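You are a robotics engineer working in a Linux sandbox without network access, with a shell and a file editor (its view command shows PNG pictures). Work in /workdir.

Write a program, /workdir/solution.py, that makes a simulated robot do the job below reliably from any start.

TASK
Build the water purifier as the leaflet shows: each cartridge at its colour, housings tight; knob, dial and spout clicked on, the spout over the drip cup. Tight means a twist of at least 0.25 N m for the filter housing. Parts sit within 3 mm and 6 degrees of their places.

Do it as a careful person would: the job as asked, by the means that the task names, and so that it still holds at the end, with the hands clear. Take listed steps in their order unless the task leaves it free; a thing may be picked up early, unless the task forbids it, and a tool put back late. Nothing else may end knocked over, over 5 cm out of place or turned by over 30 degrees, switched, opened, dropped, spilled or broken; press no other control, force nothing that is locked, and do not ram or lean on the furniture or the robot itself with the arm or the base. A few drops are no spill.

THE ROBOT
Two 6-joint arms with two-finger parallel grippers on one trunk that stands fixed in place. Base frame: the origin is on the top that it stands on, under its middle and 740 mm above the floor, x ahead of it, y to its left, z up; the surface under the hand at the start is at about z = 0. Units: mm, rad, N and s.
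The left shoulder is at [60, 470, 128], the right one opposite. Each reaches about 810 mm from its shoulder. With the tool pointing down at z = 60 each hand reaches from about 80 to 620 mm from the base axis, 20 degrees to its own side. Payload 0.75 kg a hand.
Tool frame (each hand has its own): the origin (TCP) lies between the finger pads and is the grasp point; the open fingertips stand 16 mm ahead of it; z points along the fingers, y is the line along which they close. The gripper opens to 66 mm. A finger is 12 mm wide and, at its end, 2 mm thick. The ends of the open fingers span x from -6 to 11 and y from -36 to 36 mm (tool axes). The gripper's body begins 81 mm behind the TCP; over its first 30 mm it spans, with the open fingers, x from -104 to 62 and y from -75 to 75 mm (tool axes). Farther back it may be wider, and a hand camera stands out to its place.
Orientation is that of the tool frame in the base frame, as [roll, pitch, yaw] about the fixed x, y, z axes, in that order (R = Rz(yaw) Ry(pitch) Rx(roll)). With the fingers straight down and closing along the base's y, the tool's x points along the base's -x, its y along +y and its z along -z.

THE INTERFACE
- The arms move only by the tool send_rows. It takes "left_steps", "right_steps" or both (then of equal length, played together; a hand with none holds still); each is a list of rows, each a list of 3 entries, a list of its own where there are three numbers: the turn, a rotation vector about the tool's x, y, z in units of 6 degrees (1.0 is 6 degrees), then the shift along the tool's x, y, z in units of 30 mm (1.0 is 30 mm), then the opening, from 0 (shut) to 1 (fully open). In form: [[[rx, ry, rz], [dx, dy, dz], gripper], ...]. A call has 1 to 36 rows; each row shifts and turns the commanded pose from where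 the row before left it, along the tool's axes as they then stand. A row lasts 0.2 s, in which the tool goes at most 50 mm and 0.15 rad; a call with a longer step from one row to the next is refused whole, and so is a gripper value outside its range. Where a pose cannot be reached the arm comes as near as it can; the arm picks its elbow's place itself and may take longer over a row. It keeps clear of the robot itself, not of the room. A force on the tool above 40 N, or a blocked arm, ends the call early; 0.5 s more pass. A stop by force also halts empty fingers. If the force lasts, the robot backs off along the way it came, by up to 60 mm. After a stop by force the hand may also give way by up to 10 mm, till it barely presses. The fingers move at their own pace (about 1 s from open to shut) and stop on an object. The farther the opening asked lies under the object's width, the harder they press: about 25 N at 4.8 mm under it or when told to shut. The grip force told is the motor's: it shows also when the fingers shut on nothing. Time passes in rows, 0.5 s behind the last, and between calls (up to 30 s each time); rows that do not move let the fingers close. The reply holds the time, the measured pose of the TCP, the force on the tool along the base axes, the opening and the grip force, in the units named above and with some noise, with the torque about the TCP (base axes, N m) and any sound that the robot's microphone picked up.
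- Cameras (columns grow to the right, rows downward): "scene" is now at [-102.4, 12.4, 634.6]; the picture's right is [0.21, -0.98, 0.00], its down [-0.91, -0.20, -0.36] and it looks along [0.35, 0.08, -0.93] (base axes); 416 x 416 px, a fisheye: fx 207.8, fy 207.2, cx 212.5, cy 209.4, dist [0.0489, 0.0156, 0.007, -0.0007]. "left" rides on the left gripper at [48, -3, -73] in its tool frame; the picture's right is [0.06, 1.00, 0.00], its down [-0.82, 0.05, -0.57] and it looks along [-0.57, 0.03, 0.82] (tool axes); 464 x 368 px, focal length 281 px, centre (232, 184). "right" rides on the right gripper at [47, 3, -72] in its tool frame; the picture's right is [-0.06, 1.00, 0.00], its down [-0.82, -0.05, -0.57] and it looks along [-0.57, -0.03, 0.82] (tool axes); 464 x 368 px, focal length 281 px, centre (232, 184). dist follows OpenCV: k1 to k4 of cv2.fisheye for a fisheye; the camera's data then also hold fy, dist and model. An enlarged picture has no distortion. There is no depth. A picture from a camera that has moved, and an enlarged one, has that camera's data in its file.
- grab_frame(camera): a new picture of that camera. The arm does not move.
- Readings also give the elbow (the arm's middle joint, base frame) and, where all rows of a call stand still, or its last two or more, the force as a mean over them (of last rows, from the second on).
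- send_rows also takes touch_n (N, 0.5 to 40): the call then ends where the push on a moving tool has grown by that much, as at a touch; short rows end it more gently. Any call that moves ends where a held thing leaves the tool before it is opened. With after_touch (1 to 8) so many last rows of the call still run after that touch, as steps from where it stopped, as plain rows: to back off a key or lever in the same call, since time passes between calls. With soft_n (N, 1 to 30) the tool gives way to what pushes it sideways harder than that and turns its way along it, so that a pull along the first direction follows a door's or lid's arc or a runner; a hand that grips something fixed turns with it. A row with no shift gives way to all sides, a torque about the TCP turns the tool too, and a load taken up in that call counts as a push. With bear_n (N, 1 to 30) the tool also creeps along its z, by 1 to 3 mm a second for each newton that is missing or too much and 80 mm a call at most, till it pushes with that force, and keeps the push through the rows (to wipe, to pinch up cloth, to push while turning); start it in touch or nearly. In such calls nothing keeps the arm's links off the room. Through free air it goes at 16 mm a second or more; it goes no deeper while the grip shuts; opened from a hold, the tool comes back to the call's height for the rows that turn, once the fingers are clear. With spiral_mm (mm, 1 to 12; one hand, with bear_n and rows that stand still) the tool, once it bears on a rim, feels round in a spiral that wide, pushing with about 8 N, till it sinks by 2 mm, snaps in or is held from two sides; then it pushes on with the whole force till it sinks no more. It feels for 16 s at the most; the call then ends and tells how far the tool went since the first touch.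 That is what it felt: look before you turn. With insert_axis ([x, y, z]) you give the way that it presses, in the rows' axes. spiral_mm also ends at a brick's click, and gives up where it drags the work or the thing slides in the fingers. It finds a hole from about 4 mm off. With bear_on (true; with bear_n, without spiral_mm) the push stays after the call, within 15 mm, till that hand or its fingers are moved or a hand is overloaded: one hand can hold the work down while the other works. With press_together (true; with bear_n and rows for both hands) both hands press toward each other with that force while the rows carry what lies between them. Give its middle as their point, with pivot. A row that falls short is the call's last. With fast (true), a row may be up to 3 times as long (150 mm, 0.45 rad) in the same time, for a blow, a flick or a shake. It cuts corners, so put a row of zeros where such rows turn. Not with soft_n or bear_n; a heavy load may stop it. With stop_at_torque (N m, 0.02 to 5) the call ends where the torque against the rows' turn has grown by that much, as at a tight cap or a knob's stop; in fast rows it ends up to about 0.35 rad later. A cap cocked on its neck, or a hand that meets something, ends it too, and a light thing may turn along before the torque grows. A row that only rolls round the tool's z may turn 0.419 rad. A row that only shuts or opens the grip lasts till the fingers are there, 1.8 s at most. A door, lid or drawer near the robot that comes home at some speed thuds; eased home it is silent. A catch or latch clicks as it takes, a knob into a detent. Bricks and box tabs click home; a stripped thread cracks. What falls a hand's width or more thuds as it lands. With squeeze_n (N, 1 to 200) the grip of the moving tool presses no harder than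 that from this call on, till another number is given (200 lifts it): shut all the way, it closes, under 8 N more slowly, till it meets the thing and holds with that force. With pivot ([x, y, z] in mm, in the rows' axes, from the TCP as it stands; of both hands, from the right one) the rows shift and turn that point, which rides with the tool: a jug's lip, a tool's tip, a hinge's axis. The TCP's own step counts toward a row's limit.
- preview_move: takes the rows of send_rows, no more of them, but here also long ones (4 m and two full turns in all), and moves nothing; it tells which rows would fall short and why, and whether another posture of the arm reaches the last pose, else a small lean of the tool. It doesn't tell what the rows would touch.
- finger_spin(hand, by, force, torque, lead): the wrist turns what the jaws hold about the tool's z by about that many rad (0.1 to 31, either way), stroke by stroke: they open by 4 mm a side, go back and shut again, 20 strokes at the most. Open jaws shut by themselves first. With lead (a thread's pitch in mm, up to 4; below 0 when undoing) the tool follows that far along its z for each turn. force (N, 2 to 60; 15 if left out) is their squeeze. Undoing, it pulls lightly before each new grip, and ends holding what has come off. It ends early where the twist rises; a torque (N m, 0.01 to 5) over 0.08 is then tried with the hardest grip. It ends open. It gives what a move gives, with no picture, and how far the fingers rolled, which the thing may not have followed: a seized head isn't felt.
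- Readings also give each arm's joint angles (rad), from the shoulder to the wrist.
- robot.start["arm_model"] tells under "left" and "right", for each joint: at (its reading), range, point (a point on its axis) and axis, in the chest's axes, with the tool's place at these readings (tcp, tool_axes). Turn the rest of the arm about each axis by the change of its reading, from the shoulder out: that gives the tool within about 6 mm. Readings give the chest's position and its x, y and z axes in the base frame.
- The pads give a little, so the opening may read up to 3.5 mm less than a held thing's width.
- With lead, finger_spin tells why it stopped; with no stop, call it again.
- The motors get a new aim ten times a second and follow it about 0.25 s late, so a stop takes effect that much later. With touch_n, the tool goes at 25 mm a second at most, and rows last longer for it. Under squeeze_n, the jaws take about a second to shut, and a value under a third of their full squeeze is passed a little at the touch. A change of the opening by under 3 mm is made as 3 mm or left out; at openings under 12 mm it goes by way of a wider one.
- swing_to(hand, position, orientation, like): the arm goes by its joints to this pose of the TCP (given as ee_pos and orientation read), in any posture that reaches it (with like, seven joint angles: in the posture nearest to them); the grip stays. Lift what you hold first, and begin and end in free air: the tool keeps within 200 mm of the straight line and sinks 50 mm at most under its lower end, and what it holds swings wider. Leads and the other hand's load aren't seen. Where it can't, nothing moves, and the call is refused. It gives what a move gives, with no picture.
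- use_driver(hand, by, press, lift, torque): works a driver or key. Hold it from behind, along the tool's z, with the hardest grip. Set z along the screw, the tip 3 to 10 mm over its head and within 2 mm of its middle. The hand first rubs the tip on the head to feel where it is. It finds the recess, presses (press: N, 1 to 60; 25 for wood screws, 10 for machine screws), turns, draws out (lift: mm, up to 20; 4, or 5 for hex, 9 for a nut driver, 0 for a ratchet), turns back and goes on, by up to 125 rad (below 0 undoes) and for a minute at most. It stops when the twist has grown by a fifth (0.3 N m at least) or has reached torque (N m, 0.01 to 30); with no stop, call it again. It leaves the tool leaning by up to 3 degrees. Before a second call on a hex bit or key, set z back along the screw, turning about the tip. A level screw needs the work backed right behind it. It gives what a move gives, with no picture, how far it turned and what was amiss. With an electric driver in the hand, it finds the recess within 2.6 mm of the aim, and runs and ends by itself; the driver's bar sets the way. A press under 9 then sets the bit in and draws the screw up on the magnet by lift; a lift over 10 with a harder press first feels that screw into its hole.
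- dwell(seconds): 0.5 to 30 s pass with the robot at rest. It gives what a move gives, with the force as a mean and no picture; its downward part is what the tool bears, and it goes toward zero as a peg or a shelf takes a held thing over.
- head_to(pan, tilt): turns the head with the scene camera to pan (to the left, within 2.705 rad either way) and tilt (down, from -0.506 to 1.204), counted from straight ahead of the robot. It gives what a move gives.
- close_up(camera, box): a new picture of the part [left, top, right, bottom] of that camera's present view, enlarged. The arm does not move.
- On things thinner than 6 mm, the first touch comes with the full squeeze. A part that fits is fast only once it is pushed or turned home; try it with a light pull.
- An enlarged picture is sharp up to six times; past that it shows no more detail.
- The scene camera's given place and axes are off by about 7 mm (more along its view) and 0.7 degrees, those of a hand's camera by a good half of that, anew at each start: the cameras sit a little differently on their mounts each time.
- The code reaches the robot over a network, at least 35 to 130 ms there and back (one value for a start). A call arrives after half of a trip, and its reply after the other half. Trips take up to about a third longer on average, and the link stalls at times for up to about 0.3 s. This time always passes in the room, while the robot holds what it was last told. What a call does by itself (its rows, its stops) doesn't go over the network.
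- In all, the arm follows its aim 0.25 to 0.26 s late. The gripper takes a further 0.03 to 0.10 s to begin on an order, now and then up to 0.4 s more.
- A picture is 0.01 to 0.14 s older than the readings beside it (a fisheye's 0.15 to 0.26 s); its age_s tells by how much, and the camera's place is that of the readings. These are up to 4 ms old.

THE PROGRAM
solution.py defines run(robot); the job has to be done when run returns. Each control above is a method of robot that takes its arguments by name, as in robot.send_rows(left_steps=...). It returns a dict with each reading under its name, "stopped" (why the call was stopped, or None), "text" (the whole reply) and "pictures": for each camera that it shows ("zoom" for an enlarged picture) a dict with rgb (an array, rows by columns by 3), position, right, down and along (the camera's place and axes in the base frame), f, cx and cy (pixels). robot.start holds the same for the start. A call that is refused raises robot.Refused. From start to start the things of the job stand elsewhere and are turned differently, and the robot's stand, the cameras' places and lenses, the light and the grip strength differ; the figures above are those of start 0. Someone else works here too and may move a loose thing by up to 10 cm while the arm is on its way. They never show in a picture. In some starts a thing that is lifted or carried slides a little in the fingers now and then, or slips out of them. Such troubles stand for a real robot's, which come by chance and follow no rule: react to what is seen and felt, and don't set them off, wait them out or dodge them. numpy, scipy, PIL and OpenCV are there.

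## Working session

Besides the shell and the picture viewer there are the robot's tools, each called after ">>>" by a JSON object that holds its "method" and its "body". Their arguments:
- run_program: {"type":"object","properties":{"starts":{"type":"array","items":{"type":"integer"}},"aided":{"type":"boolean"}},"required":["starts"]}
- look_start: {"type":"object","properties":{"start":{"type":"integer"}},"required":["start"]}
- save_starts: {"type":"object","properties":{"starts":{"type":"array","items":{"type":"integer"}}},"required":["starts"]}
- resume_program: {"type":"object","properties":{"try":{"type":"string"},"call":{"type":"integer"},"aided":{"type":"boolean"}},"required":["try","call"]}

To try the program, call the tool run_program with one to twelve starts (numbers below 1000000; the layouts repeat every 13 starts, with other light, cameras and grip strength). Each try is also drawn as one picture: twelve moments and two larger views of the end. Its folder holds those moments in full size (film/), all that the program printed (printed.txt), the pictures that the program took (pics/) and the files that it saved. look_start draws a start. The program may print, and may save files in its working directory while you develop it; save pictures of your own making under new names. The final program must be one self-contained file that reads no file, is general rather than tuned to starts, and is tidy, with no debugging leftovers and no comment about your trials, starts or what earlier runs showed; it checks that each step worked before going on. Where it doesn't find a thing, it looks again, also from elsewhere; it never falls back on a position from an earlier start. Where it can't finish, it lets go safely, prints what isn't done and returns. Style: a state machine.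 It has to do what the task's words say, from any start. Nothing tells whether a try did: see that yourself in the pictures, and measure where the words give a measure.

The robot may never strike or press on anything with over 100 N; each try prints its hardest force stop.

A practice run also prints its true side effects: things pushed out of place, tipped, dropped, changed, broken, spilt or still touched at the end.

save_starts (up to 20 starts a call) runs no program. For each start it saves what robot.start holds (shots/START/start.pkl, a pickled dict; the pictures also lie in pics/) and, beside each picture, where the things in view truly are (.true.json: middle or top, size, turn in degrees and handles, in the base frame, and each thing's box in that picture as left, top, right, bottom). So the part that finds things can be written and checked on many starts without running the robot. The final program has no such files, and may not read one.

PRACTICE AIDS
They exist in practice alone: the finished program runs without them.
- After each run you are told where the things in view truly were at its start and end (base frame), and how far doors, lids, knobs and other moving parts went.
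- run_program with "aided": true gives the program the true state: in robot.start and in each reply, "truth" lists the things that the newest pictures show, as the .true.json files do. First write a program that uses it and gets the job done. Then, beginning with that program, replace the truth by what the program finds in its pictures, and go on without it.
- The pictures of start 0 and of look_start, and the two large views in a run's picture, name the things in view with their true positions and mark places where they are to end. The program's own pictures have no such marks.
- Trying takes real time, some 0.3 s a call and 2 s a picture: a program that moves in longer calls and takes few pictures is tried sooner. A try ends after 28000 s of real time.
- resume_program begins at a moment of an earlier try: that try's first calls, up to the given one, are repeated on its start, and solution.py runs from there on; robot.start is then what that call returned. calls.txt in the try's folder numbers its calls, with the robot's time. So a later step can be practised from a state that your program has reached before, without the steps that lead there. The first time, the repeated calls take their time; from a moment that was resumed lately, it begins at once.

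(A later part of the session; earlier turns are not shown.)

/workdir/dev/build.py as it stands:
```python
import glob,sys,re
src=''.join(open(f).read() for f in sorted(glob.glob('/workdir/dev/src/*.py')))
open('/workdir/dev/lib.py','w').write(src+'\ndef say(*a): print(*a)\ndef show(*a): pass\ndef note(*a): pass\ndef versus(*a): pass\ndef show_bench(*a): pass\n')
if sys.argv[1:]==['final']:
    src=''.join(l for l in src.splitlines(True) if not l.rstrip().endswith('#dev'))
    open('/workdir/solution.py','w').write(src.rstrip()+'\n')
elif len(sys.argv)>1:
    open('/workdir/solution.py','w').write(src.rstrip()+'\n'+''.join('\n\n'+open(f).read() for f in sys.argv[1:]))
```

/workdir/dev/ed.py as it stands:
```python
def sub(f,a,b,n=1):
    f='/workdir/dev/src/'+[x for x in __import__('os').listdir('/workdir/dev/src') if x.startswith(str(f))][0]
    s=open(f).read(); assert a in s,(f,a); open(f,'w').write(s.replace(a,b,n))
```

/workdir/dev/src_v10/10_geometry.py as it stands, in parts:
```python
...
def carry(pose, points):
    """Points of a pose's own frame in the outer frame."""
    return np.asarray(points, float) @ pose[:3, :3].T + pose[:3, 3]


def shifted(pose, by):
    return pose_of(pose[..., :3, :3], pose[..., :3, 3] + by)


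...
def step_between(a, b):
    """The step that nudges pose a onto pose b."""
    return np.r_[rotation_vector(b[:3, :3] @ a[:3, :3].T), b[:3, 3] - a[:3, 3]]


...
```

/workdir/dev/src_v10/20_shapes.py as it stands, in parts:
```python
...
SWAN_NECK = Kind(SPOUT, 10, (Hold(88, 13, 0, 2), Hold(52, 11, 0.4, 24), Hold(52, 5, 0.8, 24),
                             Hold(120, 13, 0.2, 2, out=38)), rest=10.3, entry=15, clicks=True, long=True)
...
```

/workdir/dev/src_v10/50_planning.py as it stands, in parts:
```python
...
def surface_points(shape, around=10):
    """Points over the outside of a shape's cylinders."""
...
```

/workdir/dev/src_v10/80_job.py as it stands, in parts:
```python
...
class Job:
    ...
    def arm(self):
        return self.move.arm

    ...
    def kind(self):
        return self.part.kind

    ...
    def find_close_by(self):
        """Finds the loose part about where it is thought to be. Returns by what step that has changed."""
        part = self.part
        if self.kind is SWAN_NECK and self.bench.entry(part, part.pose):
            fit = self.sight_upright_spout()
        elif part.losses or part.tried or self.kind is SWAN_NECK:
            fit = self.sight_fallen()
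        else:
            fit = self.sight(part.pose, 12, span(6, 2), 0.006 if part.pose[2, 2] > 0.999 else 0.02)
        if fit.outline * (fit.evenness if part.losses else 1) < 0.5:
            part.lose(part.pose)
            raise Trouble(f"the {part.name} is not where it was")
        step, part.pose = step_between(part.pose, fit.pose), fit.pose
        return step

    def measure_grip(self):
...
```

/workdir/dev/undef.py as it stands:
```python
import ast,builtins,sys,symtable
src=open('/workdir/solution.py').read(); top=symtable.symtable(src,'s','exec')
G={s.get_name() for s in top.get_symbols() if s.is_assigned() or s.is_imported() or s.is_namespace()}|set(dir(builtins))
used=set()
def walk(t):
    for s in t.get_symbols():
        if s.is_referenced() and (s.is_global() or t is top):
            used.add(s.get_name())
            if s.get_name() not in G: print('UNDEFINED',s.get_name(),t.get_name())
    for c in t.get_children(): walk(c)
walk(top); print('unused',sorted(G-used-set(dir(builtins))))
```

```bash
cd /workdir/dev; cat src/80_job.py | sed -n 430,816p
```

```text
        self.move = self.bench.plan(self.part)
        if self.move is None:
            if self.part.pose is not None:  # it may have been mistaken
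                self.part.lose(self.part.pose)
            raise Trouble(f"no hand can bring the {self.part.name} to its place")
        if self.last_survey:
            self.last_survey.cover(carry(self.part.pose, surface_points(self.kind.shape)), 4)
        say('PLAN', self.part.name, self.arm.side, 'merit %.2f' % self.move.merit, 'seat' if self.move.final else (self.move.goal[:2, 3], heading(self.move.goal) / DEG), 'leans %.0f %.0f' % (angle_between(self.move.take[:3, 2], -UP) / DEG, angle_between(self.move.put[:3, 2], -UP) / DEG), 'from', self.part.pose[:3, 3], 'truth', versus(self, self.part.pose))  #dev
        return self.approach

    def approach(self):
        self.park(but=self.arm)
        self.arm.set_jaw(spread_for(self.kind))
        try:
            self.go(self.arm, backed(self.move.take))
        except Trouble:
            self.part.tried += (self.move.take,)
            raise
        return self.locate

    def locate(self):
        """Looks at the part from close by."""
        part, move = self.part, self.move
        grasp = inverse(part.pose) @ move.take
        step = self.find_close_by()
        move.take = part.pose @ grasp
        quality = self.bench.quality(self.arm, part, part.pose, move.take[None])[0]
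        if np.linalg.norm(step[3:]) > 14 or np.linalg.norm(step[:3]) > 0.12 or quality < min(move.merit, 0) - 1:
            return self.plan
        return self.grasp

    def grasp(self):
        """Takes the part; a ring that has slipped before is taken deeper."""
        arm = self.arm
        take = backed(self.move.take, -0.8 * min(len(self.part.tried), 2) * (self.kind is SEAL))
        self.part.tried += (take,)
        arm.glide(backed(take, 38))
        arm.settle(backed(take, 38), 2.5)
        arm.glide(take, 25, touch_n=25)
        error = arm.settle(take, 1.0)
        miss = step_between(np.eye(4), inverse(arm.pose) @ take) * (0, 1, 0, 1, 0, 1)
        self.grip = nudged(np.eye(4), miss) @ inverse(take) @ self.part.pose
        arm.set_jaw(0)
        say('grasp err %.1f' % error, 'opening', arm.opening, 'force', arm.reads('finger_force'), 'shift', step_between(self.part.pose, arm.pose @ self.grip)[3:])  #dev
        self.check_hold()
        return self.retreat if self.holds_by_edges() else self.lift

    def lift(self):
        entry, held = self.bench.entry(self.part, self.part.pose), self.arm.pose @ self.grip
        if entry and self.kind is SWAN_NECK:
            held = straightened(held)
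            self.arm.glide(held @ inverse(self.grip), 15)
            if self.move.final and self.is_on_stub(held) and self.swivel_path() is not None:
                return self.swivel
        self.arm.glide(shifted(held @ inverse(self.grip), UP * max(entry + HOVER, LIFT)), 40)
        self.check_hold()
        if not self.kind.long:
            self.measure_grip()
        return self.bring

    # states: putting it on

    def bring(self):
        """Carries the part over its goal, or over a free spot if the grip will not do for the goal."""
        self.part.losses = self.part.leads = self.part.tried = ()
        self.rig.sounds = []
        if not self.bench.adapt(self.move, self.part, self.grip):
            self.move = self.bench.plan_rest(self.part, self.arm, self.grip)
        self.bias = np.eye(4)
        spare = min(self.kind.shape.height / 4, 25)  # a tall part may hang lower than it did
        overs = np.array([self.over_goal(max(self.entry + HOVER, LIFT) + spare * share) for share in (1, 0.5, 0)])
        self.go(self.arm, overs[np.argmax(np.r_[self.arm.solve(overs[:2])[1] > 0, True])])
        return self.align

    def align(self):
        self.check_hold()
        if self.entry:
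            self.measure_goal()
        if self.measure_grip():
            raise Trouble(f"the {self.part.name} has slid in the fingers")
        if not self.entry:
            return self.set_down
        return self.hook_ring if self.kind is SEAL else self.insert

    def swivel(self):
        """Turns the spout on its stub till it is over the cup, looks how it is held and corrects for that."""
        for look in (True, False):
            path = self.swivel_path()
            stopped = "out of reach" if path is None else self.arm.follow(path, free=False)
            if stopped:
                raise Trouble(f"the {self.part.name} does not swivel: {stopped}")
            self.check_hold()
            if self.holds_by_edges():
                return self.release
            if look:
                self.bias = pose_of(place=(self.arm.pose @ self.grip - self.move.goal)[:3, 3] * (1, 1, 0))
                self.measure_grip()
        return self.click

    def set_down(self):
        self.arm.glide(self.over_goal(8), 40, touch_n=25)
        self.descend(-1.5)
        return self.release

    def hook_ring(self):
        """Dips the ring's free side over the head, draws it against the head and lowers the held side."""
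        arm, tool = self.arm, self.tool_for(self.goal)
        side = unit((carry(tool, PINCH) - self.goal[:3, 3]) * (1, 1, 0))

        def at(height, beyond, tilt=HOOK_TILTS[0]):
            return shifted(tool @ self.grip @ hooked(inverse(self.grip), tilt), UP * height - side * beyond)

        arm.glide(at(28, 4), 30)
        arm.settle(at(28, 4), 1.0, self.grip[:3, 3], upright=0.4)
        dip = arm.solve(at(19, 4))[0]
        corners = [arm.joints, dip, dip, arm.pushing(at(19, 0), 2 * side),
                   arm.pushing(at(SEAL.drop, 0, HOOK_TILTS[1]), 2 * side - 1.5 * UP)]
        arm.follow(np.concatenate([np.linspace(a, b, 6)[1:] for a, b in zip(corners, corners[1:])]), free=False)
        overshoot = self.held_miss() @ side
        say('hook', overshoot, self.held_miss(), arm.reads('contact_force'), 'side', side)  #dev
        arm.ease()
        self.check_hold()
        if overshoot > 4:
            raise Trouble(f"the {self.part.name} has not caught on its head")
        return self.release

    def insert(self):
        """Lowers the part onto its place, and feels for the way where it stands on something."""
        kind = self.kind
        pressed = kind is SWAN_NECK and self.move.final
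        lowest = 4 if pressed else 1.5 if kind.clicks else kind.drop - 1.5
        entered = max(self.entry - 7, lowest)
        self.centre(self.entry + 4)
        if kind is DRIP_GRILLE:  # the fingertips meet the cup's rim about where the grille would
            self.descend(lowest)
            return self.release
        self.feel_down(entered, 4.5 if kind is BOWL else 1.5)
        if entered > lowest + 30:
            self.centre(lowest + 9)
        if kind is BOWL or kind.clicks:
            if entered > lowest and self.descend(lowest) > 10:
                raise Trouble(f"the {self.part.name} jams on its way down")
        elif entered > lowest:
            self.feel_down(lowest, 1.5)
        return self.click if pressed else self.release

    def click(self):
        """Pushes the spout home. If the fingers slide instead, it is left on its stub for a new grip."""
        self.push_to_click()
        if not self.clicked():
            self.measure_grip()
            if np.linalg.norm(self.held_miss() * (1, 1, 0.5)) > 6:
                raise Trouble(f"the {self.part.name} has not clicked on")
        return self.release

    def release(self):
        self.arm.set_jaw(spread_for(self.kind, letting_go=True))
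        self.part.pose, self.grip = self.arm.pose @ self.grip, None
        self.arm.glide(backed(self.arm.pose), 60)
        return self.inspect

    def inspect(self):
        """Looks whether the part has stayed where it was put. A housing is proved by screwing it on."""
        part, final = self.part, self.move.final
        if not (final and self.kind is BOWL):
            if self.kind is SWAN_NECK and not self.entry:
                fit = self.sight(self.goal, 9, [0], 0.012, expected=True)
            elif self.kind is SWAN_NECK:
                loose = shifted(self.goal, 3 * UP * final) @ SPOUT_LOOSE
                fit = self.sight(self.goal if self.clicked() else loose, 3, [0], 0.006, expected=True)
            else:
                heights = np.arange(-4, min(self.entry, 16) + 5, 2)
                fit = self.sight(self.goal, 6, heights, 0.11 if self.kind in (SEAL, DRIP_GRILLE) else 0.02, expected=True)
            part.pose, miss = fit.pose, step_between(self.goal, fit.pose)
            if fit.outline < 0.4 and not (self.kind.clicks and self.clicked()):
                part.lose(self.goal)
                raise Trouble(f"the {part.name} has not stayed where it was put")
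            if not final:
                return self.survey
            if self.kind.clicks:
                amiss = not self.clicked() or self.kind is SWAN_NECK and fit.outline > 0.65 and abs(miss[2]) > 6 * DEG
            else:
                amiss = np.linalg.norm(miss[3:]) > 4 or np.linalg.norm(miss[:2]) > 5 * DEG
            wedged = self.kind.straddle and np.linalg.norm(miss[3:5]) < 4 and fit.pose[2, 2] > (0.95 if self.kind is SEAL else 0.88)
            if amiss and wedged and self.move.tamps < 3:
                return self.tamp
            if amiss:
                raise Trouble(f"the {part.name} does not sit right")
        part.pose = shifted(self.bench.base @ part.seat, UP * BOWL.drop * (self.kind is BOWL))
        part.home, part.done, part.turned = True, self.kind is not BOWL, 0.0
        return self.choose

    def tamp(self):
        """Pushes a part home with both fingertips: a dial till it clicks, a ring or a grille that is cocked."""
        arm, part, kind = self.arm, self.part, self.kind
        bearings, leans = grid(np.arange(0, 360, 10) * DEG, span(48, 8) * DEG).T
        axes, corners = tool_axes(bearings, leans), PINCH + 5.2 * np.sign(leans)[:, None] * X_AXIS
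        top = np.r_[carry(part.pose, kind.shape.centre)[:2], self.goal[2, 3] + kind.shape.height + 1]
        tools = pose_of(axes, top - (axes @ corners[..., None])[..., 0])
        quality = stance_quality(arm, tools, 28, kind.straddle, self.bench.solids(part))
        quality -= np.abs(leans) + Rotation.from_matrix(axes @ arm.pose[:3, :3].T).magnitude()
        quality += np.abs(axes[:, :2, 1] @ part.pose[:2, 2]) * (25 if kind is DRIP_GRILLE else 5)
        self.move.tamps += 1
        if quality.max() == -np.inf:
            raise Trouble(f"the {part.name} does not sit right")
        down = tools[quality.argmax()]
        arm.set_jaw(kind.straddle)
        self.go(arm, shifted(down, 28 * UP))
        arm.settle(shifted(down, 20 * UP), 0.8, upright=0.3)
        arm.follow(arm.line(down, 20), free=False, touch_n=20)
        say('tamp', arm.pose[:3, 3] - down[:3, 3], arm.opening)  #dev
        if kind.clicks:
            self.push_to_click()
        elif kind is SEAL:
            arm.press([-4 * UP, -7 * UP, -7 * UP])
        else:  # the high side is pressed down, and drawn off the cup's rim
            ways = turn(2, np.array([0, 0, 50, -50, 0]) * DEG) @ unit(part.pose[:3, 2] * (1, 1, 0))
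            arm.press([-3 * UP] + [2.5 * way + 3.5 * (way @ arm.outward) * arm.outward - 4 * UP for way in ways])
        arm.glide(shifted(down, 14 * UP), 40)
        arm.glide(backed(down), 60)
        return self.inspect

    # states: screwing a housing tight

    def seize(self):
        """Brings a hand round the top of a housing that stands on its thread."""
        arm, stroke = self.bench.plan_stroke(self.part)
        say('stroke', arm.side, len(stroke.tools), stroke.tools[0, :3, 3], angle_between(stroke.tools[0, :3, 2], -UP) / DEG, 'door', stroke.door, angle_between(stroke.outside[:3, 2], -UP) / DEG, arm.solve(stroke.outside)[1])  #dev
        self.park(but=arm)
        arm.set_jaw(FULL_OPENING)
        self.go(arm, stroke.outside)
        self.move, self.stroke = Move(arm, stroke.outside, stroke.outside, 0.0), stroke
        inside = arm.forward(self.along_stroke([stroke.door], self.part.turned)[0])
        arm.settle(stroke.outside, 2, upright=0.5, tries=5)
        arm.glide(inside, 25, touch_n=20)
        if arm.pose[2, 3] - inside[2, 3] > 9:
            raise Trouble(f"the fingers have not got round the {self.part.name}")
        arm.settle(inside, 1.5, tries=4)
        self.swing(stroke.door, 0)
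        return self.screw

    def swing(self, start, end):
        """Takes the open fingers round the housing, from one angle of the stroke to another."""
        if abs(end - start) > 0.05:
            angles = np.linspace(start, end, int(abs(end - start) / SPIN_STEP) + 2)
            self.arm.follow(self.along_stroke(angles, self.part.turned))

    def back_out(self):
        """Takes the open hand off the housing."""
        stroke, angles = self.stroke, np.arange(len(self.stroke.tools)) * SPIN_STEP
        gaps = np.abs(self.along_stroke(angles, self.part.turned) - self.arm.joints).max(1)
        self.swing(angles[gaps.argmin()], stroke.door)
        self.stroke = None
        self.arm.glide(stroke.outside, 60)

    def screw(self):
        """One stroke of the wrist; slowly where the end of the thread is near."""
        arm, part = self.arm, self.part
        arm.set_jaw(0)
        if arm.opening < FILTER.width + 5:
            part.lose(part.pose)
        self.check_hold()
        sweep, pace = (len(self.stroke.tools) - 1) * SPIN_STEP, 0.03
        if part.turned < THREAD - 1.9:
            sweep, pace = min(sweep, THREAD - 1.5 - part.turned), 0.14
        angles = np.linspace(0, sweep, int(sweep / pace) + 2)[1:]
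        before = arm.pose
        stopped = arm.follow(self.along_stroke(angles, part.turned + angles), free=False, stop_at_torque=0.15)
        tight = stopped and self.twist()
        swept = (np.arctan2(*before[1::-1, 1]) - np.arctan2(*arm.pose[1::-1, 1]) + 0.3) % (2 * np.pi) - 0.3
        part.turned += swept
        say('screw', stopped, 'turned %.2f' % part.turned, arm.reads('moment'), arm.opening)  #dev
        arm.set_jaw(FULL_OPENING if tight else LOOSE)
        if stopped:
            arm.rest()
        if tight:
            return self.leave_housing
        if part.turned > 2 * THREAD:
            part.home = False
            raise Trouble(f"the {part.name} does not take the thread")
        self.swing(swept, 0)
        return self.screw

    def twist(self):
        """Turns on in small steps. Returns whether the housing holds against the twist."""
        for step in range(8):
            about = -UP @ self.arm.pose[:3, :3] * 0.02 / (6 * DEG)
            self.arm.send([[about.tolist(), [0, 0, 0], 0.0]] + [[[0, 0, 0], [0, 0, 0], 0.0]] * 3)
            twist = self.arm.reads("moment")[2]
            say('twist', self.arm.reads('moment'), self.arm.joints[5])  #dev
            if twist > TWIST or step > 1 and twist < 0.3:
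                break
        return twist > TWIST

    def leave_housing(self):
        part = self.part
        if part.turned < THREAD - 1.2:
            raise Trouble(f"the {part.name} binds before the end of its thread")
        part.pose, part.done = self.bench.base @ part.seat, True
        self.back_out()
        return self.choose

    # states: when something has gone wrong

    def recover(self, trouble):
        """The state to go on with after a trouble."""
        print(f"setback: {trouble}")
        if self.part is None:
            self.false_starts += 1
            return self.orient if self.false_starts < MOST_STARTS else self.give_up
        self.part.tries += 1
        if self.part.tries > MOST_TRIES:
            return self.give_up
        return self.withdraw if self.grip is not None and self.holds() else self.retreat

    def rise_clear(self):
        """Lifts the held part off whatever it is on."""
        entry = self.bench.entry(self.part, self.arm.pose @ self.grip)
        self.arm.rest()
        if entry:
            self.arm.glide(shifted(self.arm.pose, UP * (entry + HOVER)), 30)

    def withdraw(self):
        """Lifts the part off and tries again, now and then with a new grip. If it does not come off, it is let go."""
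        with suppress(Trouble):
            self.rise_clear()
        if self.bench.entry(self.part, self.arm.pose @ self.grip):
            return self.retreat
        self.check_hold()
        self.measure_grip()
        if self.part.tries % 3 == 0 and self.kind is not SWAN_NECK:
            self.move = self.bench.plan_rest(self.part, self.arm, self.grip)
        return self.bring

    def retreat(self):
        """Opens the empty hand and takes it back."""
        missed = self.grip is not None and bool(self.part.tried)
        if self.grip is not None and not missed:
            self.part.lose(self.arm.pose @ self.grip)
        self.grip = None
        if self.move is None:
            return self.choose
        arm = self.arm
        arm.set_jaw(max(arm.opening, FULL_OPENING if self.stroke else spread_for(self.kind, letting_go=True)))
        arm.rest()
        ways = np.array([backed(arm.pose), backed(arm.pose, 40), shifted(arm.pose, 45 * UP)])
        able = arm.solve(ways)[1] > -0.05
        with suppress(Trouble):
            if self.stroke:
                self.back_out()
            elif able.any() and arm.pose[2, 3] < 180:
                arm.glide(ways[able.argmax()], 40)
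        if missed:
            return self.review
        self.move = self.stroke = None
        return self.choose

    def give_up(self):
        """Sets down what is held and takes the hands away."""
        try:
            if self.grip is not None and self.holds():
                self.rise_clear()
                self.move = self.bench.plan_rest(self.part, self.arm, self.grip)
                self.go(self.arm, self.over_goal(max(self.entry + HOVER, LIFT)))
                self.set_down()
        except (Trouble, self.rig.robot.Refused) as trouble:
            print(f"setback: {trouble}")
        with suppress(Trouble, self.rig.robot.Refused):
            self.retreat()
        return self.finish

    def finish(self):
        """Takes the hands clear and tells what is left."""
        with suppress(Trouble, self.rig.robot.Refused):
            self.park()
        left = [part.name for part in (self.bench.parts if self.bench else leaflet_steps()) if not part.done]
        print("not done: " + ", ".join(left) if left else "the purifier is built")


def run(robot):
    job = Job(robot)
    state = job.orient
    while state:
        try:
            state = state()
        except (Trouble, robot.Refused) as trouble:
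            state = job.recover(trouble)
```

```bash
cd /workdir/dev; cat src/55_bench.py; sed -n 1,78p src/65_scan.py
```

```text
# ------------------------------------------------------------------- bench

SPIN_STEP = 7.5 * DEG  # between the tool's poses along a screwing stroke
PITCH = 4.0
LOOSE = 62.0  # the opening at which the fingers go back round a housing
DETOUR = 0.4  # the merit that a stop on the way costs


def alike(shape, pose):
    """The poses that look the same and do as well as this one."""
    if shape in (RING, CARTRIDGE):
        return [pose, pose @ flipped(shape)][:1 if pose[2, 2] > 0.9 else 2]
    return [pose]


def turned(poses, step):
    """The poses turned round the origin in steps of so many degrees."""
    return (pose_of(turn(2, np.arange(0, 360, step) * DEG))[:, None] @ poses).reshape(-1, 4, 4)


def lying(shape):
    """The ways in which a shape lies on its side on a level top, with its middle over the origin."""
    if shape is SPOUT:
        axes, height = np.array([swing(unit(np.array([-0.05, side, -0.065])), UP) for side in (-1, 1)]), 8.5
    else:
        axes, height = turn(1, np.pi / 2)[None], shape.radius - 0.5
    return pose_of(axes, UP * height - axes @ shape.centre)


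def straightened(pose):
    """The pose of a spout that has been set upright on its peg; leaning as it rests, it would wedge."""
    return pose_of(swing(pose[:3, 2], UP) @ pose[:3, :3], pose[:3, 3] + UP)


@dataclass
class Move:
    """One carrying of a part: the hand, the tool's poses at both ends, and where the part goes."""
    arm: Arm
    take: np.ndarray
    put: np.ndarray
    merit: float
    goal: np.ndarray = None
    final: bool = False
    tamps: int = 0


@dataclass
class Stroke:
    """The tool's poses round a housing, the angle along them at which the hand comes and goes, and from where."""
    tools: np.ndarray
    door: float
    outside: np.ndarray


class Bench:
    """What is known of the table and of the things on it."""

    def __init__(self, arms, base):
        self.arms, self.base = arms, base
        self.parts = leaflet_steps()
        self.stands = {}  # the poses of the rings' board and of the spout's block
        self.fixtures = [box((-150, -50, 0), (25, 50, 700)), cylinder(62, 0, 20)]
        self.fixtures += [cylinder(118, 0, 20, arm.told_shoulder[:2]) for arm in arms]
        self.fixtures += [cylinder(70, 0, 160, arm.told_shoulder[:2]) for arm in arms]

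    def solids(self, *without):
        solids = [solid.placed(pose) for shape, pose in [(BASE, self.base), *self.stands.items()]
                  for solid in shape.solids]
        return solids + self.fixtures + [solid for part in self.parts
                                         if part.pose is not None and part not in without for solid in part.solids]

    def floor(self, spots, margin=0.0):
        """The height of the top on which a thing would lie at each of the spots."""
        heights = np.zeros(len(spots))
        for shape, pose, height in ((RING_BOARD, self.stands.get(RING_BOARD), RIBS), (BASE, self.base, DECK)):
            if pose is not None:
                heights[(np.abs((spots - pose[:2, 3]) @ pose[:2, :2]) - margin < shape.half).all(1)] = height
        return heights

    def move_base(self, base):
        for part in self.parts:
            if part.home:
                part.pose = base @ inverse(self.base) @ part.pose
        self.base = base

    def entry(self, part, pose):
        """How far a part at this pose has to rise to come off what it sits on."""
        foot = pose[:3, 3] + UP * min(pose[2, 2], 0) * part.kind.shape.height
        seats = [(self.base @ other.seat)[:3, 3] - foot for other in self.parts if other.kind is part.kind]
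        heights = [seat[2] + part.kind.entry for seat in seats if np.linalg.norm(seat[:2]) < 12]
        if part.kind is SWAN_NECK and pose[2, 2] > 0.9:
            heights.append(PEG_TOP - pose[2, 3])
        return max(heights + [0.0])

    def supply(self, part):
        """The loose parts whose places are known and that would do for this one; those on the base go first."""
        loose = [other for other in self.twins(part) if other.pose is not None]
        return [other for other in loose if self.floor(other.pose[None, :2, 3], 25) == DECK] or loose

    def twins(self, part):
        """The parts like this one that are not on their seats."""
        return [other for other in self.parts if other.is_like(part) and not other.home]

    def quality(self, arm, part, pose, tools, letting_go=False):
        """How well a hand at each of the tool poses can take a part from a pose, or leave it there."""
        kind, entry = part.kind, self.entry(part, pose)
        rise = max(entry + HOVER, LIFT)
        quality = stance_quality(arm, tools, rise, spread_for(kind, letting_go), self.solids(part),
                                 None if letting_go else kind.width)
        if kind is SWAN_NECK and entry and not letting_go:
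            tools = straightened(pose) @ inverse(pose) @ tools
            quality[arm.solve(np.array([tools, shifted(tools, rise * UP)]))[1].min(0) < 0] = -np.inf
        return quality

    def stances(self, arm, part, pose, grasps, letting_go):
        """For each grasp of a part at a pose: the best tool pose and its quality."""
        entry, spins = self.entry(part, pose), np.eye(4)[None]
        if part.kind.shape.round:
            spins = pose_of(turn(2, np.arctan2(pose[2, 1], pose[2, 0]) + np.arange(0, 360, 6) * DEG))
        ways = [grasps]
        if part.kind.wall and entry and letting_go:
            ways += [hooked(grasps, HOOK_TILTS[1]), shifted(hooked(grasps, HOOK_TILTS[0]), 14 * UP)]
        tools = pose @ spins @ np.array(ways)[:, :, None]
        quality = self.quality(arm, part, pose, tools.reshape(-1, 4, 4), letting_go).reshape(tools.shape[:3]).min(0)
        for tried in () if letting_go else part.tried:
            quality -= 0.6 * (np.linalg.norm((tools[0] - tried)[..., :3, :] * (30, 30, 30, 1), axis=(-2, -1)) < 20)
        return tools[0, np.arange(len(grasps)), quality.argmax(1)], quality.max(1)

    def options(self, part, pose, grasps, letting_go=False):
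        return [self.stances(arm, part, pose, grasps, letting_go) for arm in self.arms]

    def best_move(self, takes, puts, costs):
        moves = []
        for arm, (take, a), (put, b) in zip(self.arms, takes, puts):
            merit = np.minimum(a, b) + 0.2 * np.maximum(a, b) - costs
            i = merit.argmax()
            moves.append(Move(arm, take[i], put[i], merit[i]))
        return max(moves, key=lambda move: move.merit)

    def free_spots(self, part, radius, count):
        """Places on the table with room for so wide a thing."""
        spots = grid(np.arange(190, 520, 20.0), np.arange(-460, 461, 20.0), [0])
        room = clearance(spots[:, None] + np.outer((5, 60), UP), self.solids(part), 110) - radius
        chosen = []
        for i in np.argsort(np.abs(spots[:, 1]) / 8 - room):
            if room[i] > 22 and all(np.linalg.norm(spots[i] - other) > 75 for other in chosen):
                chosen.append(spots[i])
        return chosen[:count]

    def stops(self, part, awkward):
        """Where a part can wait for a change of hand or of grasp; on its side, too, if things are awkward.
        The spout cannot stand, but it can swivel loosely on its stub."""
        shape = part.kind.shape
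        if shape is SPOUT:
            stops = [self.base @ part.seat @ pose_of(turn(2, angle * DEG), 3 * UP) for angle in range(-45, 226, 15)]
        else:
            stops = [pose_of(place=spot) for spot in self.free_spots(part, shape.radius, 14)]
        if awkward and shape is not RING:
            stops += [shifted(way, spot) for spot in self.free_spots(part, shape.size / 2, 8 if shape.round else 5)
                      for way in turned(lying(shape), 45 if shape.round else 60)]
        return stops

    def best_way(self, part, awkward):
        """The first move of the best way to a part's seat: the way's merit, the move, and which twin it takes
        from what pose. A part goes straight there if a hand can do that well."""
        kind, seat = part.kind, self.base @ part.seat
        grasps, costs, push_costs = grasps_of(kind, awkward)
        sources = [(other, pose, self.options(other, pose, grasps))
                   for other in self.supply(part) for pose in alike(kind.shape, other.pose)]
        puts = [[(tools, quality - push_costs)
                 for tools, quality in self.options(part, shifted(seat, UP * kind.drop), grasps, True)]]
        goals, onward = [seat], np.array([np.inf])
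        if max(self.best_move(takes, puts[0], costs).merit for _, _, takes in sources) < 0.8:
            goals += self.stops(part, awkward)
            puts += [self.options(part, stop, grasps) for stop in goals[1:]]
            merits = np.array([[self.best_move(a, b, costs).merit for b in puts] for a in puts[1:]])
            onward = np.r_[np.inf, np.full(len(merits), -np.inf)]
            for _ in range(3 * bool(len(merits))):
                onward[1:] = (np.minimum(merits, onward) - DETOUR * (np.arange(len(goals)) > 0)).max(1)
        ways = []
        for (other, pose, takes), (i, there) in product(sources, enumerate(puts)):
            move = self.best_move(takes, there, costs)
            move.goal, move.final = goals[i], i == 0
            merit = min(move.merit, onward[i]) - DETOUR * (i > 0)
            ways.append((merit + 0.01 * move.merit + 0.01 * min(onward[i], 3), move, other, pose))
        return max(ways, key=lambda way: way[0])

    def plan(self, part):
        """The next carrying of a part, or None if there is no way."""
        way = self.best_way(part, False)
        if way[0] < -1:
            way = max(way, self.best_way(part, True), key=lambda way: way[0])
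        merit, move, other, pose = way
        if merit == -np.inf:
            return None
        part.swap(other)
        part.pose = pose
        return move

    def adapt(self, move, part, grip):
        """Fits the end of a move to how the part sits in the fingers. Returns whether that can be done."""
        pose = shifted(move.goal, UP * part.kind.drop * move.final)
        (put,), (move.merit,) = self.stances(move.arm, part, pose, inverse(grip)[None], letting_go=True)
        if move.merit > -np.inf:
            move.put = put
        return move.merit > -CRAMPED / 2 or angle_between(move.put[:3, :3] @ grip[:3, 2], pose[:3, 2]) < 5 * DEG

    def plan_rest(self, part, arm, grip):
        """A way to set down a part that a hand holds, upright if it can."""
        moves = [Move(arm, arm.pose, arm.pose, 0.0, stop) for stop in self.stops(part, True)]
        moves = [move for move in moves if self.adapt(move, part, grip) and move.merit > -np.inf]
        if not moves:
            raise Trouble(f"there is no place to set the {part.name} down")
        return max(moves, key=lambda move: move.merit + 2.5 * move.goal[2, 2]
                   - np.linalg.norm(move.put[:3, 3] - arm.pose[:3, 3]) / 500)

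    def plan_stroke(self, part):
        """The hand and the stroke that turn a housing farthest, as upright as they can."""
        seat = self.base @ part.seat
        solids = self.solids(part)
        top = seat[:3, 3] + UP * (BOWL.drop + HOUSING.height)
        bearings = -np.arange(0, 4 * np.pi, SPIN_STEP)
        points = hand_points(LOOSE)
        ways = []
        for lean, depth in grid(np.array([0, 4, -4, 8, -8, 13, -13, 20, -20]) * DEG, (14, 26, 38, 50, 60)):
            tools = pose_of(tool_axes(bearings, lean), top - depth * UP)
            for arm in self.arms:
                q, room = arm.solve(tools)
                able = (room > 0) & (np.abs(q[:, 5] - arm.offsets[5]) < 2.9)
                if not able.any():
                    continue
                able &= arm_clearance(arm, arm.solve(shifted(tools, -BOWL.drop * UP))[0], points, solids) > 5
                able &= clearance(spread_over(tools, points[FINGER_POINTS:]),
                                  [cylinder(27, 0, top[2], top[:2])]) > 7
                joined = able[:-1] & able[1:] & (np.abs(np.diff(q, axis=0)).max(1) < 0.4)
                for first in np.flatnonzero(able[:len(tools) // 2]):
                    count = np.argmin(np.r_[joined[first:first + 36], False])
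                    merit = np.log(count + 0.01) - 5 * abs(lean) - depth / 80 + min(room[first], 0.2)
                    ways.append((merit, arm, tools[first:first + count + 1]))
        for _, arm, tools in sorted(ways, key=lambda way: -way[0]):
            stroke = len(tools) >= 5 and plan_door(arm, tools, top, solids)
            if stroke:
                return arm, stroke
        raise Trouble(f"no hand can turn the {part.name}")


def plan_door(arm, tools, top, solids):
    """A stroke with the best straight way between one of its poses and the air over the housing, or None."""
    sideways = np.cross(unit((top - arm.shoulder) * (1, 1, 0)), UP)
    leans, index = grid(np.arange(0, 33, 8) * DEG, np.arange(len(tools))).T
    inside = tools[index.astype(int)]
    axes = rotation(leans[:, None] * sideways) @ inside[:, :3, :3]
    outside = pose_of(axes, top + 14 * UP - axes @ PINCH)
    ways = np.array([nudged(a, np.linspace(0, 1, 7)[:, None] * step_between(a, b)) for a, b in zip(inside, outside)])
    q, room = arm.solve(ways)
    points = hand_points(FULL_OPENING)
    gap = np.minimum(clearance(spread_over(ways, points), [cylinder(26, 0, top[2] - 1, top[:2])]),
                     arm_clearance(arm, q, points, solids)).min(1)
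    able = (room.min(1) > 0) & (gap > 4.5) & (np.ptp(q, axis=1).max(1) < 1.0)
    best = np.argmax(np.where(able, np.minimum(room[:, -1], 0.25) * 8 + gap / 2 - leans - index / 100, -np.inf))
    return Stroke(tools, index[best] * SPIN_STEP, outside[best]) if able[best] else None


# ---------------------------------------------------------- finding things

# The scores that are needed to believe that a part lies in some way.
USUAL, ON_STUB, FALLEN, LEANING = 0.42, 0.5, 0.55, 0.6


def tones(view):
    """Per pixel: how much lighter and how much bluer it is than the bare table around it."""
    small = np.log(cv2.resize(view.rgb, None, fx=1 / 8, fy=1 / 8, interpolation=cv2.INTER_AREA).clip(4))
    shown = cv2.resize(view.free, small.shape[1::-1], interpolation=cv2.INTER_AREA)[..., None]
    table = np.median(small[shown[..., 0] > 0.9], axis=0)
    for reach, width in ((30, 0.2), (16, 0.1), (9, 0.06), (6, 0.05)):
        off = small - table
        unlike = (off ** 2 + 8 * (off - off.mean(2, keepdims=True)) ** 2).mean(2, keepdims=True)
        weight = shown * np.exp(-unlike / width ** 2)
        table = table + blurred(weight * off, reach) / (blurred(weight, reach)[..., None] + 0.01)
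    tone = np.log(blurred(view.rgb, 1.0).clip(4)) - cv2.resize(table, view.rgb.shape[1::-1])
    return np.dstack([tone.mean(2), tone[..., 2] - tone[..., 0]]).astype(np.float32)


def changes(view, before):
    """Where a picture differs from an earlier one from the same place, or where that one showed nothing."""
    step = np.log(blurred(view.rgb, 1.0).clip(4) / blurred(before.rgb, 1.0).clip(4))
    step = np.abs(step - np.median(step[::5, ::5], axis=(0, 1))).max(2)
    return cv2.dilate(((blurred(step, 1.5) > 0.07) | (before.free < 1)).astype(np.float32), np.ones((5, 5)))


def postures(shape):
    """The ways in which a shape rests on a level top over the origin: as it is laid out, and after a fall."""
    if shape is SPOUT:
        return [], [turned(lying(shape), 6)]
    upright, inverted, sideways = np.eye(4)[None], flipped(shape)[None], turned(lying(shape), 7.5)
    return {RING: ([upright], []), CARTRIDGE: ([upright], [sideways[:24]]),
            HOUSING: ([sideways, upright], [inverted])}.get(shape, ([upright], [inverted, sideways]))


def tumbles(shape):
    """The ways in which a shape may lean on something, a little over the origin."""
    if shape is SPOUT:
        tilts = rotation(np.c_[grid((-0.2, 0, 0.2), (-0.3, 0, 0.3)), np.zeros(9)])
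        axes = turned(pose_of(tilts[:, None] @ lying(shape)[:, :3, :3]).reshape(-1, 4, 4), 9)[:, :3, :3]
    else:
        count = int(shape.size ** 2 / 11)
        slopes = np.arccos(np.linspace(0.99, {RING: 0.3, CARTRIDGE: 0}.get(shape, -0.9), count))
        axes = turn(2, np.arange(count) * 2.4) @ turn(1, slopes)
    return pose_of(axes, UP * 15 - axes @ shape.centre)


def settled(bench, shape, pose):
    """The pose nearest to this one in which a shape rests on a level top."""
    ways, middle = np.concatenate(sum(postures(shape), [])), carry(pose, shape.centre)[:2]
    if shape in (RING, CARTRIDGE):
        ways = np.concatenate([ways, ways @ flipped(shape)])
    likeness = (ways * pose)[:, :3, 2 * shape.round:3].sum((1, 2))
    return shifted(ways[likeness.argmax()], np.r_[middle, bench.floor(middle[None])])


def rested(shape, pose, eye, solids, reach=75):
    """The pose moved along the line of sight till the shape meets something."""
    poses = shifted(pose, span(reach, 1.5)[:, None] * unit(carry(pose, shape.centre) - eye))
    points = spread_over(poses, surface_points(shape, 24))
    return poses[np.argmax(np.minimum(clearance(points, solids), points[..., 2].min(-1)) < -0.5)]


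def distinct(shape, poses):
    """Of the poses near the first one, those that are unlike all before them."""
    kept = []
    for pose in poses:
        gaps = [(np.linalg.norm(carry(pose, shape.centre) - carry(other, shape.centre)),
                 pose[:3, 2] @ other[:3, 2]) for other in kept]
        if not gaps or gaps[0][0] < 50 and all(gap > 8 or parallel < 0.97 for gap, parallel in gaps):
            kept.append(pose)
    return kept


class Scan:
    """A picture of the table in which the things of the job are looked for."""
    spots = grid(np.arange(-80, 700, 2.5), np.arange(-620, 621, 2.5))
```

```bash
cd /workdir/dev; grep -n "fallen" src/*.py | grep -v "#dev" | cut -c1-200; sed -n '/^class Part/,/^def leaflet_steps/p' src/20_shapes.py; cat t_spy.py | head -120
```

```text
src/20_shapes.py:331:# Wider ranges for a part that has fallen: it may lie in the shade, show a dull side or mirror the base.
src/20_shapes.py:348:    fallen: bool = False     # whether it has ever gone missing
src/20_shapes.py:361:        self.losses, self.pose, self.home, self.fallen = (*self.losses, pose), None, False, True
src/20_shapes.py:365:        for name in ("pose", "losses", "leads", "rivals", "fallen", "tried"):
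src/65_scan.py:200:        usual, fallen = postures(shape)
src/65_scan.py:211:        yield from ((FALLEN, ways, self.places if shape.round else self.places * (1, 1, 0)) for ways in fallen)
src/65_scan.py:246:            checkable = part.pose is not None and not part.fallen and not self.bench.entry(part, part.pose)
src/80_job.py:239:        if self.part.fallen and shape.mark and fit.outline > 0.45 and shows_other_end(views[-1], shape, fit.pose):
src/80_job.py:265:    def sight_fallen(self):
src/80_job.py:292:            fit = self.sight_fallen()
src/80_job.py:403:        """Brings a hand's camera to a part that has fallen."""
class Part:
    name: str
    kind: Kind
    colour: tuple
    seat: np.ndarray         # where it belongs, in the frame of the purifier's base
    pose: np.ndarray = None  # where it is, if that is known
    home: bool = False       # whether it is on its seat
    done: bool = False       # whether it is also fast there
    losses: tuple = ()       # the poses from which it has gone missing since it was last lifted
    leads: tuple = ()        # the poses at which it has been made out since it went missing
    rivals: tuple = ()       # other poses that would explain the picture in which it has been made out
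    fallen: bool = False     # whether it has ever gone missing
    tried: tuple = ()        # the tool's poses at the grasps that have failed since it was last lifted
    turned: float = 0.0      # how far it has been screwed on
    tries: int = 0

    @property
    def solids(self):
        return [solid.placed(self.pose) for solid in self.kind.shape.solids]

    def is_like(self, other):
        return (self.kind, self.colour) == (other.kind, other.colour)

    def lose(self, pose):
        self.losses, self.pose, self.home, self.fallen = (*self.losses, pose), None, False, True

    def swap(self, twin):
        """Lets a part just like this one take its role."""
        for name in ("pose", "losses", "leads", "rivals", "fallen", "tried"):
            vars(self)[name], vars(twin)[name] = getattr(twin, name), getattr(self, name)


def leaflet_steps():
import pickle, time, sys, os, io, traceback
LOG=open('log.txt','w',buffering=1)
TXT=open('texts.txt','w',buffering=1)
SAGF=open('sag.txt','w',buffering=1)
np.set_printoptions(precision=2,suppress=True,linewidth=220)
def say(*a):
    print(*a,file=LOG); print('#',*a,file=TXT)
def note(arm,last,way):
    print(arm.side,arm.jaw,*np.round(np.r_[arm.aim,arm.read_joints,last,way,arm.drift,arm.friction,arm.reads('contact_force')],5),file=SAGF)
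class Spy:
    def __init__(s,robot,n=0): s.r=robot; s.n=n; s.start=robot.start; s.Refused=robot.Refused; s.truth=robot.start.get('truth'); s.known={}
    def __getattr__(s,name):
        fn=getattr(s.r,name)
        def call(**kw):
            try: r=fn(**kw)
            except s.Refused as e:
                say('REFUSED',name,e); raise
            s.n+=1
            if r.get('truth'):
                s.truth=r['truth']
                for t in s.truth:
                    if 'base' in t['name']: s.known['base']=t
            short={k:(len(v) if k.endswith('steps') else np.round(v,2).tolist() if isinstance(v,(list,float)) else v) for k,v in kw.items()}
            text=r['text'] if name not in('grab_frame','close_up') else ''
            keep=[l for l in text.split('\n') if not l.startswith(('left_','right_','chest','head pan','t:'))]
            print(s.n,name,short,r.get('t'),'|'.join(keep),file=TXT)
            if r.get('stopped') or 'heard:' in text or 'out of reach' in text: print('   !',s.n,r.get('stopped'),[l[:150] for l in keep if 'heard' in l or 'out of reach' in l],file=LOG)
            return r
        return call
SPY=[None]
def show(tag,view,items,scale=1.25):
    im=cv2.resize((255*(np.clip(view.rgb,0,255)/255)**.8).astype('u1'),None,fx=scale,fy=scale,interpolation=cv2.INTER_CUBIC)
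    for shape,pose in items:
        e=shape.edges(carry(inverse(pose),view.eye)); P=carry(pose,e[:,:3]); u=view.project(P)[0]
        for a,w,ok in zip(u,e[:,9],view.shows(P)):
            if ok: cv2.circle(im,tuple(((a*scale-.5)*8).astype(int).tolist()),5,(255,0,0) if w>.9 else (0,255,0),-1,cv2.LINE_AA,3)
    cv2.imwrite('v%04d_%s.jpg'%(SPY[0].n,tag),im[...,::-1])
    with open('w%04d_%s.pkl'%(SPY[0].n,tag),'wb') as f: pickle.dump((cv2.imencode('.png',view.rgb.clip(0,255).astype('u1'))[1],view.f,view.centre,view.pose,np.packbits(view.free>.5),SPY[0].truth),f)
def show_bench(scan):
    b=scan.bench
    show('bench',scan.view,[(BASE,b.base)]+list(b.stands.items())+[(p.kind.shape,p.pose) for p in b.parts if p.pose is not None and not p.home],1.0)
    bad=[(p.name,None if p.pose is None else versus(None,p.pose,p,b)) for p in b.parts if not p.home and (p.pose is None or SPY[0].truth and np.linalg.norm(versus(None,p.pose,p,b)[:3])>10)]
    if bad: say('BENCH off',bad)
def _shared():
    d={k:v for k,v in globals().items() if isinstance(v,(Kind,Lathe,SwanNeck,Slab,PurifierBase))}
    d.update({k:globals()[k] for k in 'WHITE PALE GREY BLACK BLUE CLEAR ORANGE WOOD CHROME'.split()}); return d
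class _P(pickle.Pickler):
    def persistent_id(s,o):
        if isinstance(o,Spy): return 'robot'
        if isinstance(o,View): return 'view'
        if isinstance(o,(Kind,Lathe,SwanNeck,Slab,PurifierBase,tuple)):
            for k,v in s.shared.items():
                if v is o: return k
        if isinstance(o,type) and globals().get(o.__name__) is o and o.__module__==Job.__module__: return o.__name__
class _U(pickle.Unpickler):
    def persistent_load(s,k): return SPY[0] if k=='robot' else None if k=='view' else globals()[k]
def save_state(job,state):
    r=job.rig.reading; job.rig.reading={k:v for k,v in r.items() if k not in('pictures','truth')}
    with open('s%04d_%s.pkl'%(SPY[0].n,state),'wb') as f: p=_P(f); p.shared=_shared(); p.dump((job,state,SPY[0].n))
    job.rig.reading=r
def upgrade(job):
    if not hasattr(job,'last_survey'): job.last_survey=None
    for a in job.rig.arms:
        if not hasattr(a,'drift'): a.drift,a.friction=np.zeros(6),FRICTION
def load_state(robot,path):
    SPY[0]=Spy(robot); job,state,n=_U(open(path,'rb')).load(); SPY[0].n=n; job.rig.take(robot.start); upgrade(job); return job,state
def true_pose(t):
    c=np.array(t['centre'],float); yaw=t['yaw']*DEG
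    if 'swan' in t['name']:
        R=turn(2,yaw-np.pi/2)@turn(1,t['tilt']*DEG); return pose_of(R,c-R@[31,0,62.5])
    if t['tilt']>45:
        R=turn(2,yaw)@turn(1,t['tilt']*DEG); return pose_of(R,c-R[:,2]*t['size'][2]/2)
    return pose_of(turn(2,yaw),[*c[:2],t['foot_top_z'][0]])
def true_name(part): return {'spout':'swan-neck spout'}.get(part.name,part.name.rstrip(' 123'))
def versus(job,pose,part=None,bench=None):
    """own estimate of the middle minus the true one (in the calibrated frame), own tilt, true tilt"""
    part=part or job.part; bench=bench or job.bench
    T=[t for t in SPY[0].truth or [] if t['name']==true_name(part)]
    if not T or 'base' not in SPY[0].known: return np.full(5,np.nan)
    fix=bench.base@inverse(true_pose(SPY[0].known['base']))
    mine=carry(pose,[31,0,62.5] if part.kind is SWAN_NECK else part.kind.shape.centre)
    t=min(T,key=lambda t:np.linalg.norm(carry(fix,t['centre'])-mine))
    return np.r_[mine-carry(fix,t['centre']),angle_between(pose[:3,2],UP)/DEG,t['tilt']].round(1)
def truth_of(name):
    T=SPY[0].truth or []; b=SPY[0].known.get('base')
    if not b: return ''
    B=inverse(true_pose(b))
    return ' ; '.join('%s z%s tilt %s yaw %d'%(carry(B,t['centre'])[:2].round(),t['foot_top_z'],t['tilt'],t['yaw']-b['yaw']) for t in T if name==t['name'] and np.all(np.abs(carry(B,t['centre'])[:2])<(170,80)))+' base %s %s'%(b['centre'],b['yaw'])
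def drive(job,state,until=None):
    state=getattr(job,state); t0=time.time()
    while state:
        name=state.__name__
        if name not in('choose','screw','release'): save_state(job,name)
        if until and until(job,name): return
        if os.path.exists('/workdir/dev/STOP'): return
        say('--',SPY[0].n,name,round(job.rig.reading['t']),'real',round(time.time()-t0))
        part=job.part
        try: state=state()
        except (Trouble,SPY[0].Refused) as e:
            say('TROUBLE',name,e); state=job.recover(e)
        except Exception:
            say('CRASH',traceback.format_exc()); raise
        if name in('inspect','leave_housing'): say('TRUTH',part.name,truth_of(true_name(part)))
def run(robot):
    SPY[0]=Spy(robot); job=Job(SPY[0]); k=int(os.getcwd().split('start')[-1])
    if k>=4000: globals()["MOST_TRIES"]=14
    if 3000<=k<4000:
        plain=Job.measure_goal
        def off(self):
            plain(self)
            if self.kind is DRIP_GRILLE and self.part.tries<=1: self.bias=shifted(self.bias,2.8*turn(2,k*2.4)[:,0]); say('FORCED',2.8*turn(2,k*2.4)[:,0])
        Job.measure_goal=off
        plain_release=Job.release
        def release(self):
            if self.kind is DRIP_GRILLE and self.part.tries<=1 and self.entry: self.bias=shifted(self.bias,-2.8*turn(2,k*2.4)[:,0])
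            return plain_release(self)
        Job.release=release
    if 4000<=k<6000:
        rnd=np.random.default_rng(k); plain_bring=Job.bring; plain_send=Arm.send; dropped=set(); armed=[False]
        def bring(self):
```

```bash
cd /workdir/dev; cat > e.py <<'EOF'
from ed import sub
sub(80,"""        elif part.losses or part.tried or self.kind is SWAN_NECK:""","""        elif part.fallen or part.tried or self.kind is SWAN_NECK:""")
sub(80,"""        step, part.pose = step_between(part.pose, fit.pose), fit.pose
        return step
""","""        pose = surfaced(self.kind.shape, fit.pose, carry(self.arm.pose, self.arm.mount[:3, 3]))
        step, part.pose = step_between(part.pose, pose), pose
        return step
""")
sub(65,"""def distinct(shape, poses):""","""def surfaced(shape, pose, eye, slack=5.0):
    \"\"\"The pose drawn back along the line of sight if it has the shape deeper in the table than errors explain.\"\"\"
    sunk, way = -slack - carry(pose, surface_points(shape))[:, 2].min(), eye - carry(pose, shape.centre)
    return shifted(pose, max(sunk, 0) * way / max(way[2], 40))


def distinct(shape, poses):""")
EOF
python3 e.py && python3 build.py t_spy.py && python3 undef.py; sed -n 120,200p t_spy.py; ls STOP RESUME 2>&1; df -h /workdir | tail -1; du -sh /workdir/runs
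```

```text
unused ['io', 'load_state', 'run', 'sys']
        def bring(self):
            armed[0]=self.part.name not in dropped and (k<5000 or rnd.random()<.4); dropped.add(self.part.name)
            try: return plain_bring(self)
            finally: armed[0]=False
        def send(self,rows,**kw):
            if not armed[0] or len(rows)<8: return plain_send(self,rows,**kw)
            armed[0]=False; n=rnd.integers(1,len(rows)-5); jaw=min((self.opening+5)/66,1)
            plain_send(self,rows[:n]+[[a,b,jaw] for a,b,_ in rows[n:n+3]]); plain_send(self,[[[0,0,0],[0,0,0],0.]]); say('FORCED DROP at',self.pose[:3,3]); self.rest()
            return 'the held thing left the tool'
        Job.bring,Arm.send=bring,send
    if 6000<=k<7000:
        plain_bring=Job.bring; plain_plan=Job.plan; stage={}
        def plan(self):
            n=self.part.name
            if self.kind.shape.round and stage.get(n,0) in(0,2):
                if stage.get(n,0)==2:
                    for lean,roll,d in((0,0,150),(.6,1,200),(.5,-2,170)):
                        if self.aim_camera(self.arm,self.part.pose[:3,3],lean,roll,d): self.sight(self.part.pose,8,[0],.02)
                if stage.get(n,0)==0 or k<6500: self.part.pose=self.part.pose@flipped(self.kind.shape)
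                else: self.part.fallen=True
                stage[n]=stage.get(n,0)+1; say('PRETEND',n,stage[n])
            return plain_plan(self)
        def bring(self):
            if stage.get(self.part.name)==1 and self.move.goal[2,2]>.9:
                stage[self.part.name]=2; self.move=self.bench.plan_rest(self.part,self.arm,self.grip)
            return plain_bring(self)
        Job.plan,Job.bring=plan,bring
    if 1000<=k<5000 or 6000<=k<7000:
        drive(job,'orient',lambda job,name:name=='choose')
        for p in job.bench.parts[:13 if k<2000 else 11 if k>=6500 else 9]:
            p.done=True
            if p.kind in(BOWL,DRIP_CUP): job.bench.fixtures.insert(0,cylinder(29,0,144 if p.kind is BOWL else 51,(job.bench.base@p.seat)[:2,3]))
        return drive(job,'choose')
    drive(job,'orient')
ls: cannot access 'STOP': No such file or directory
RESUME
/dev/vda        252G   16G   66G  19% /
14G	/workdir/runs
```

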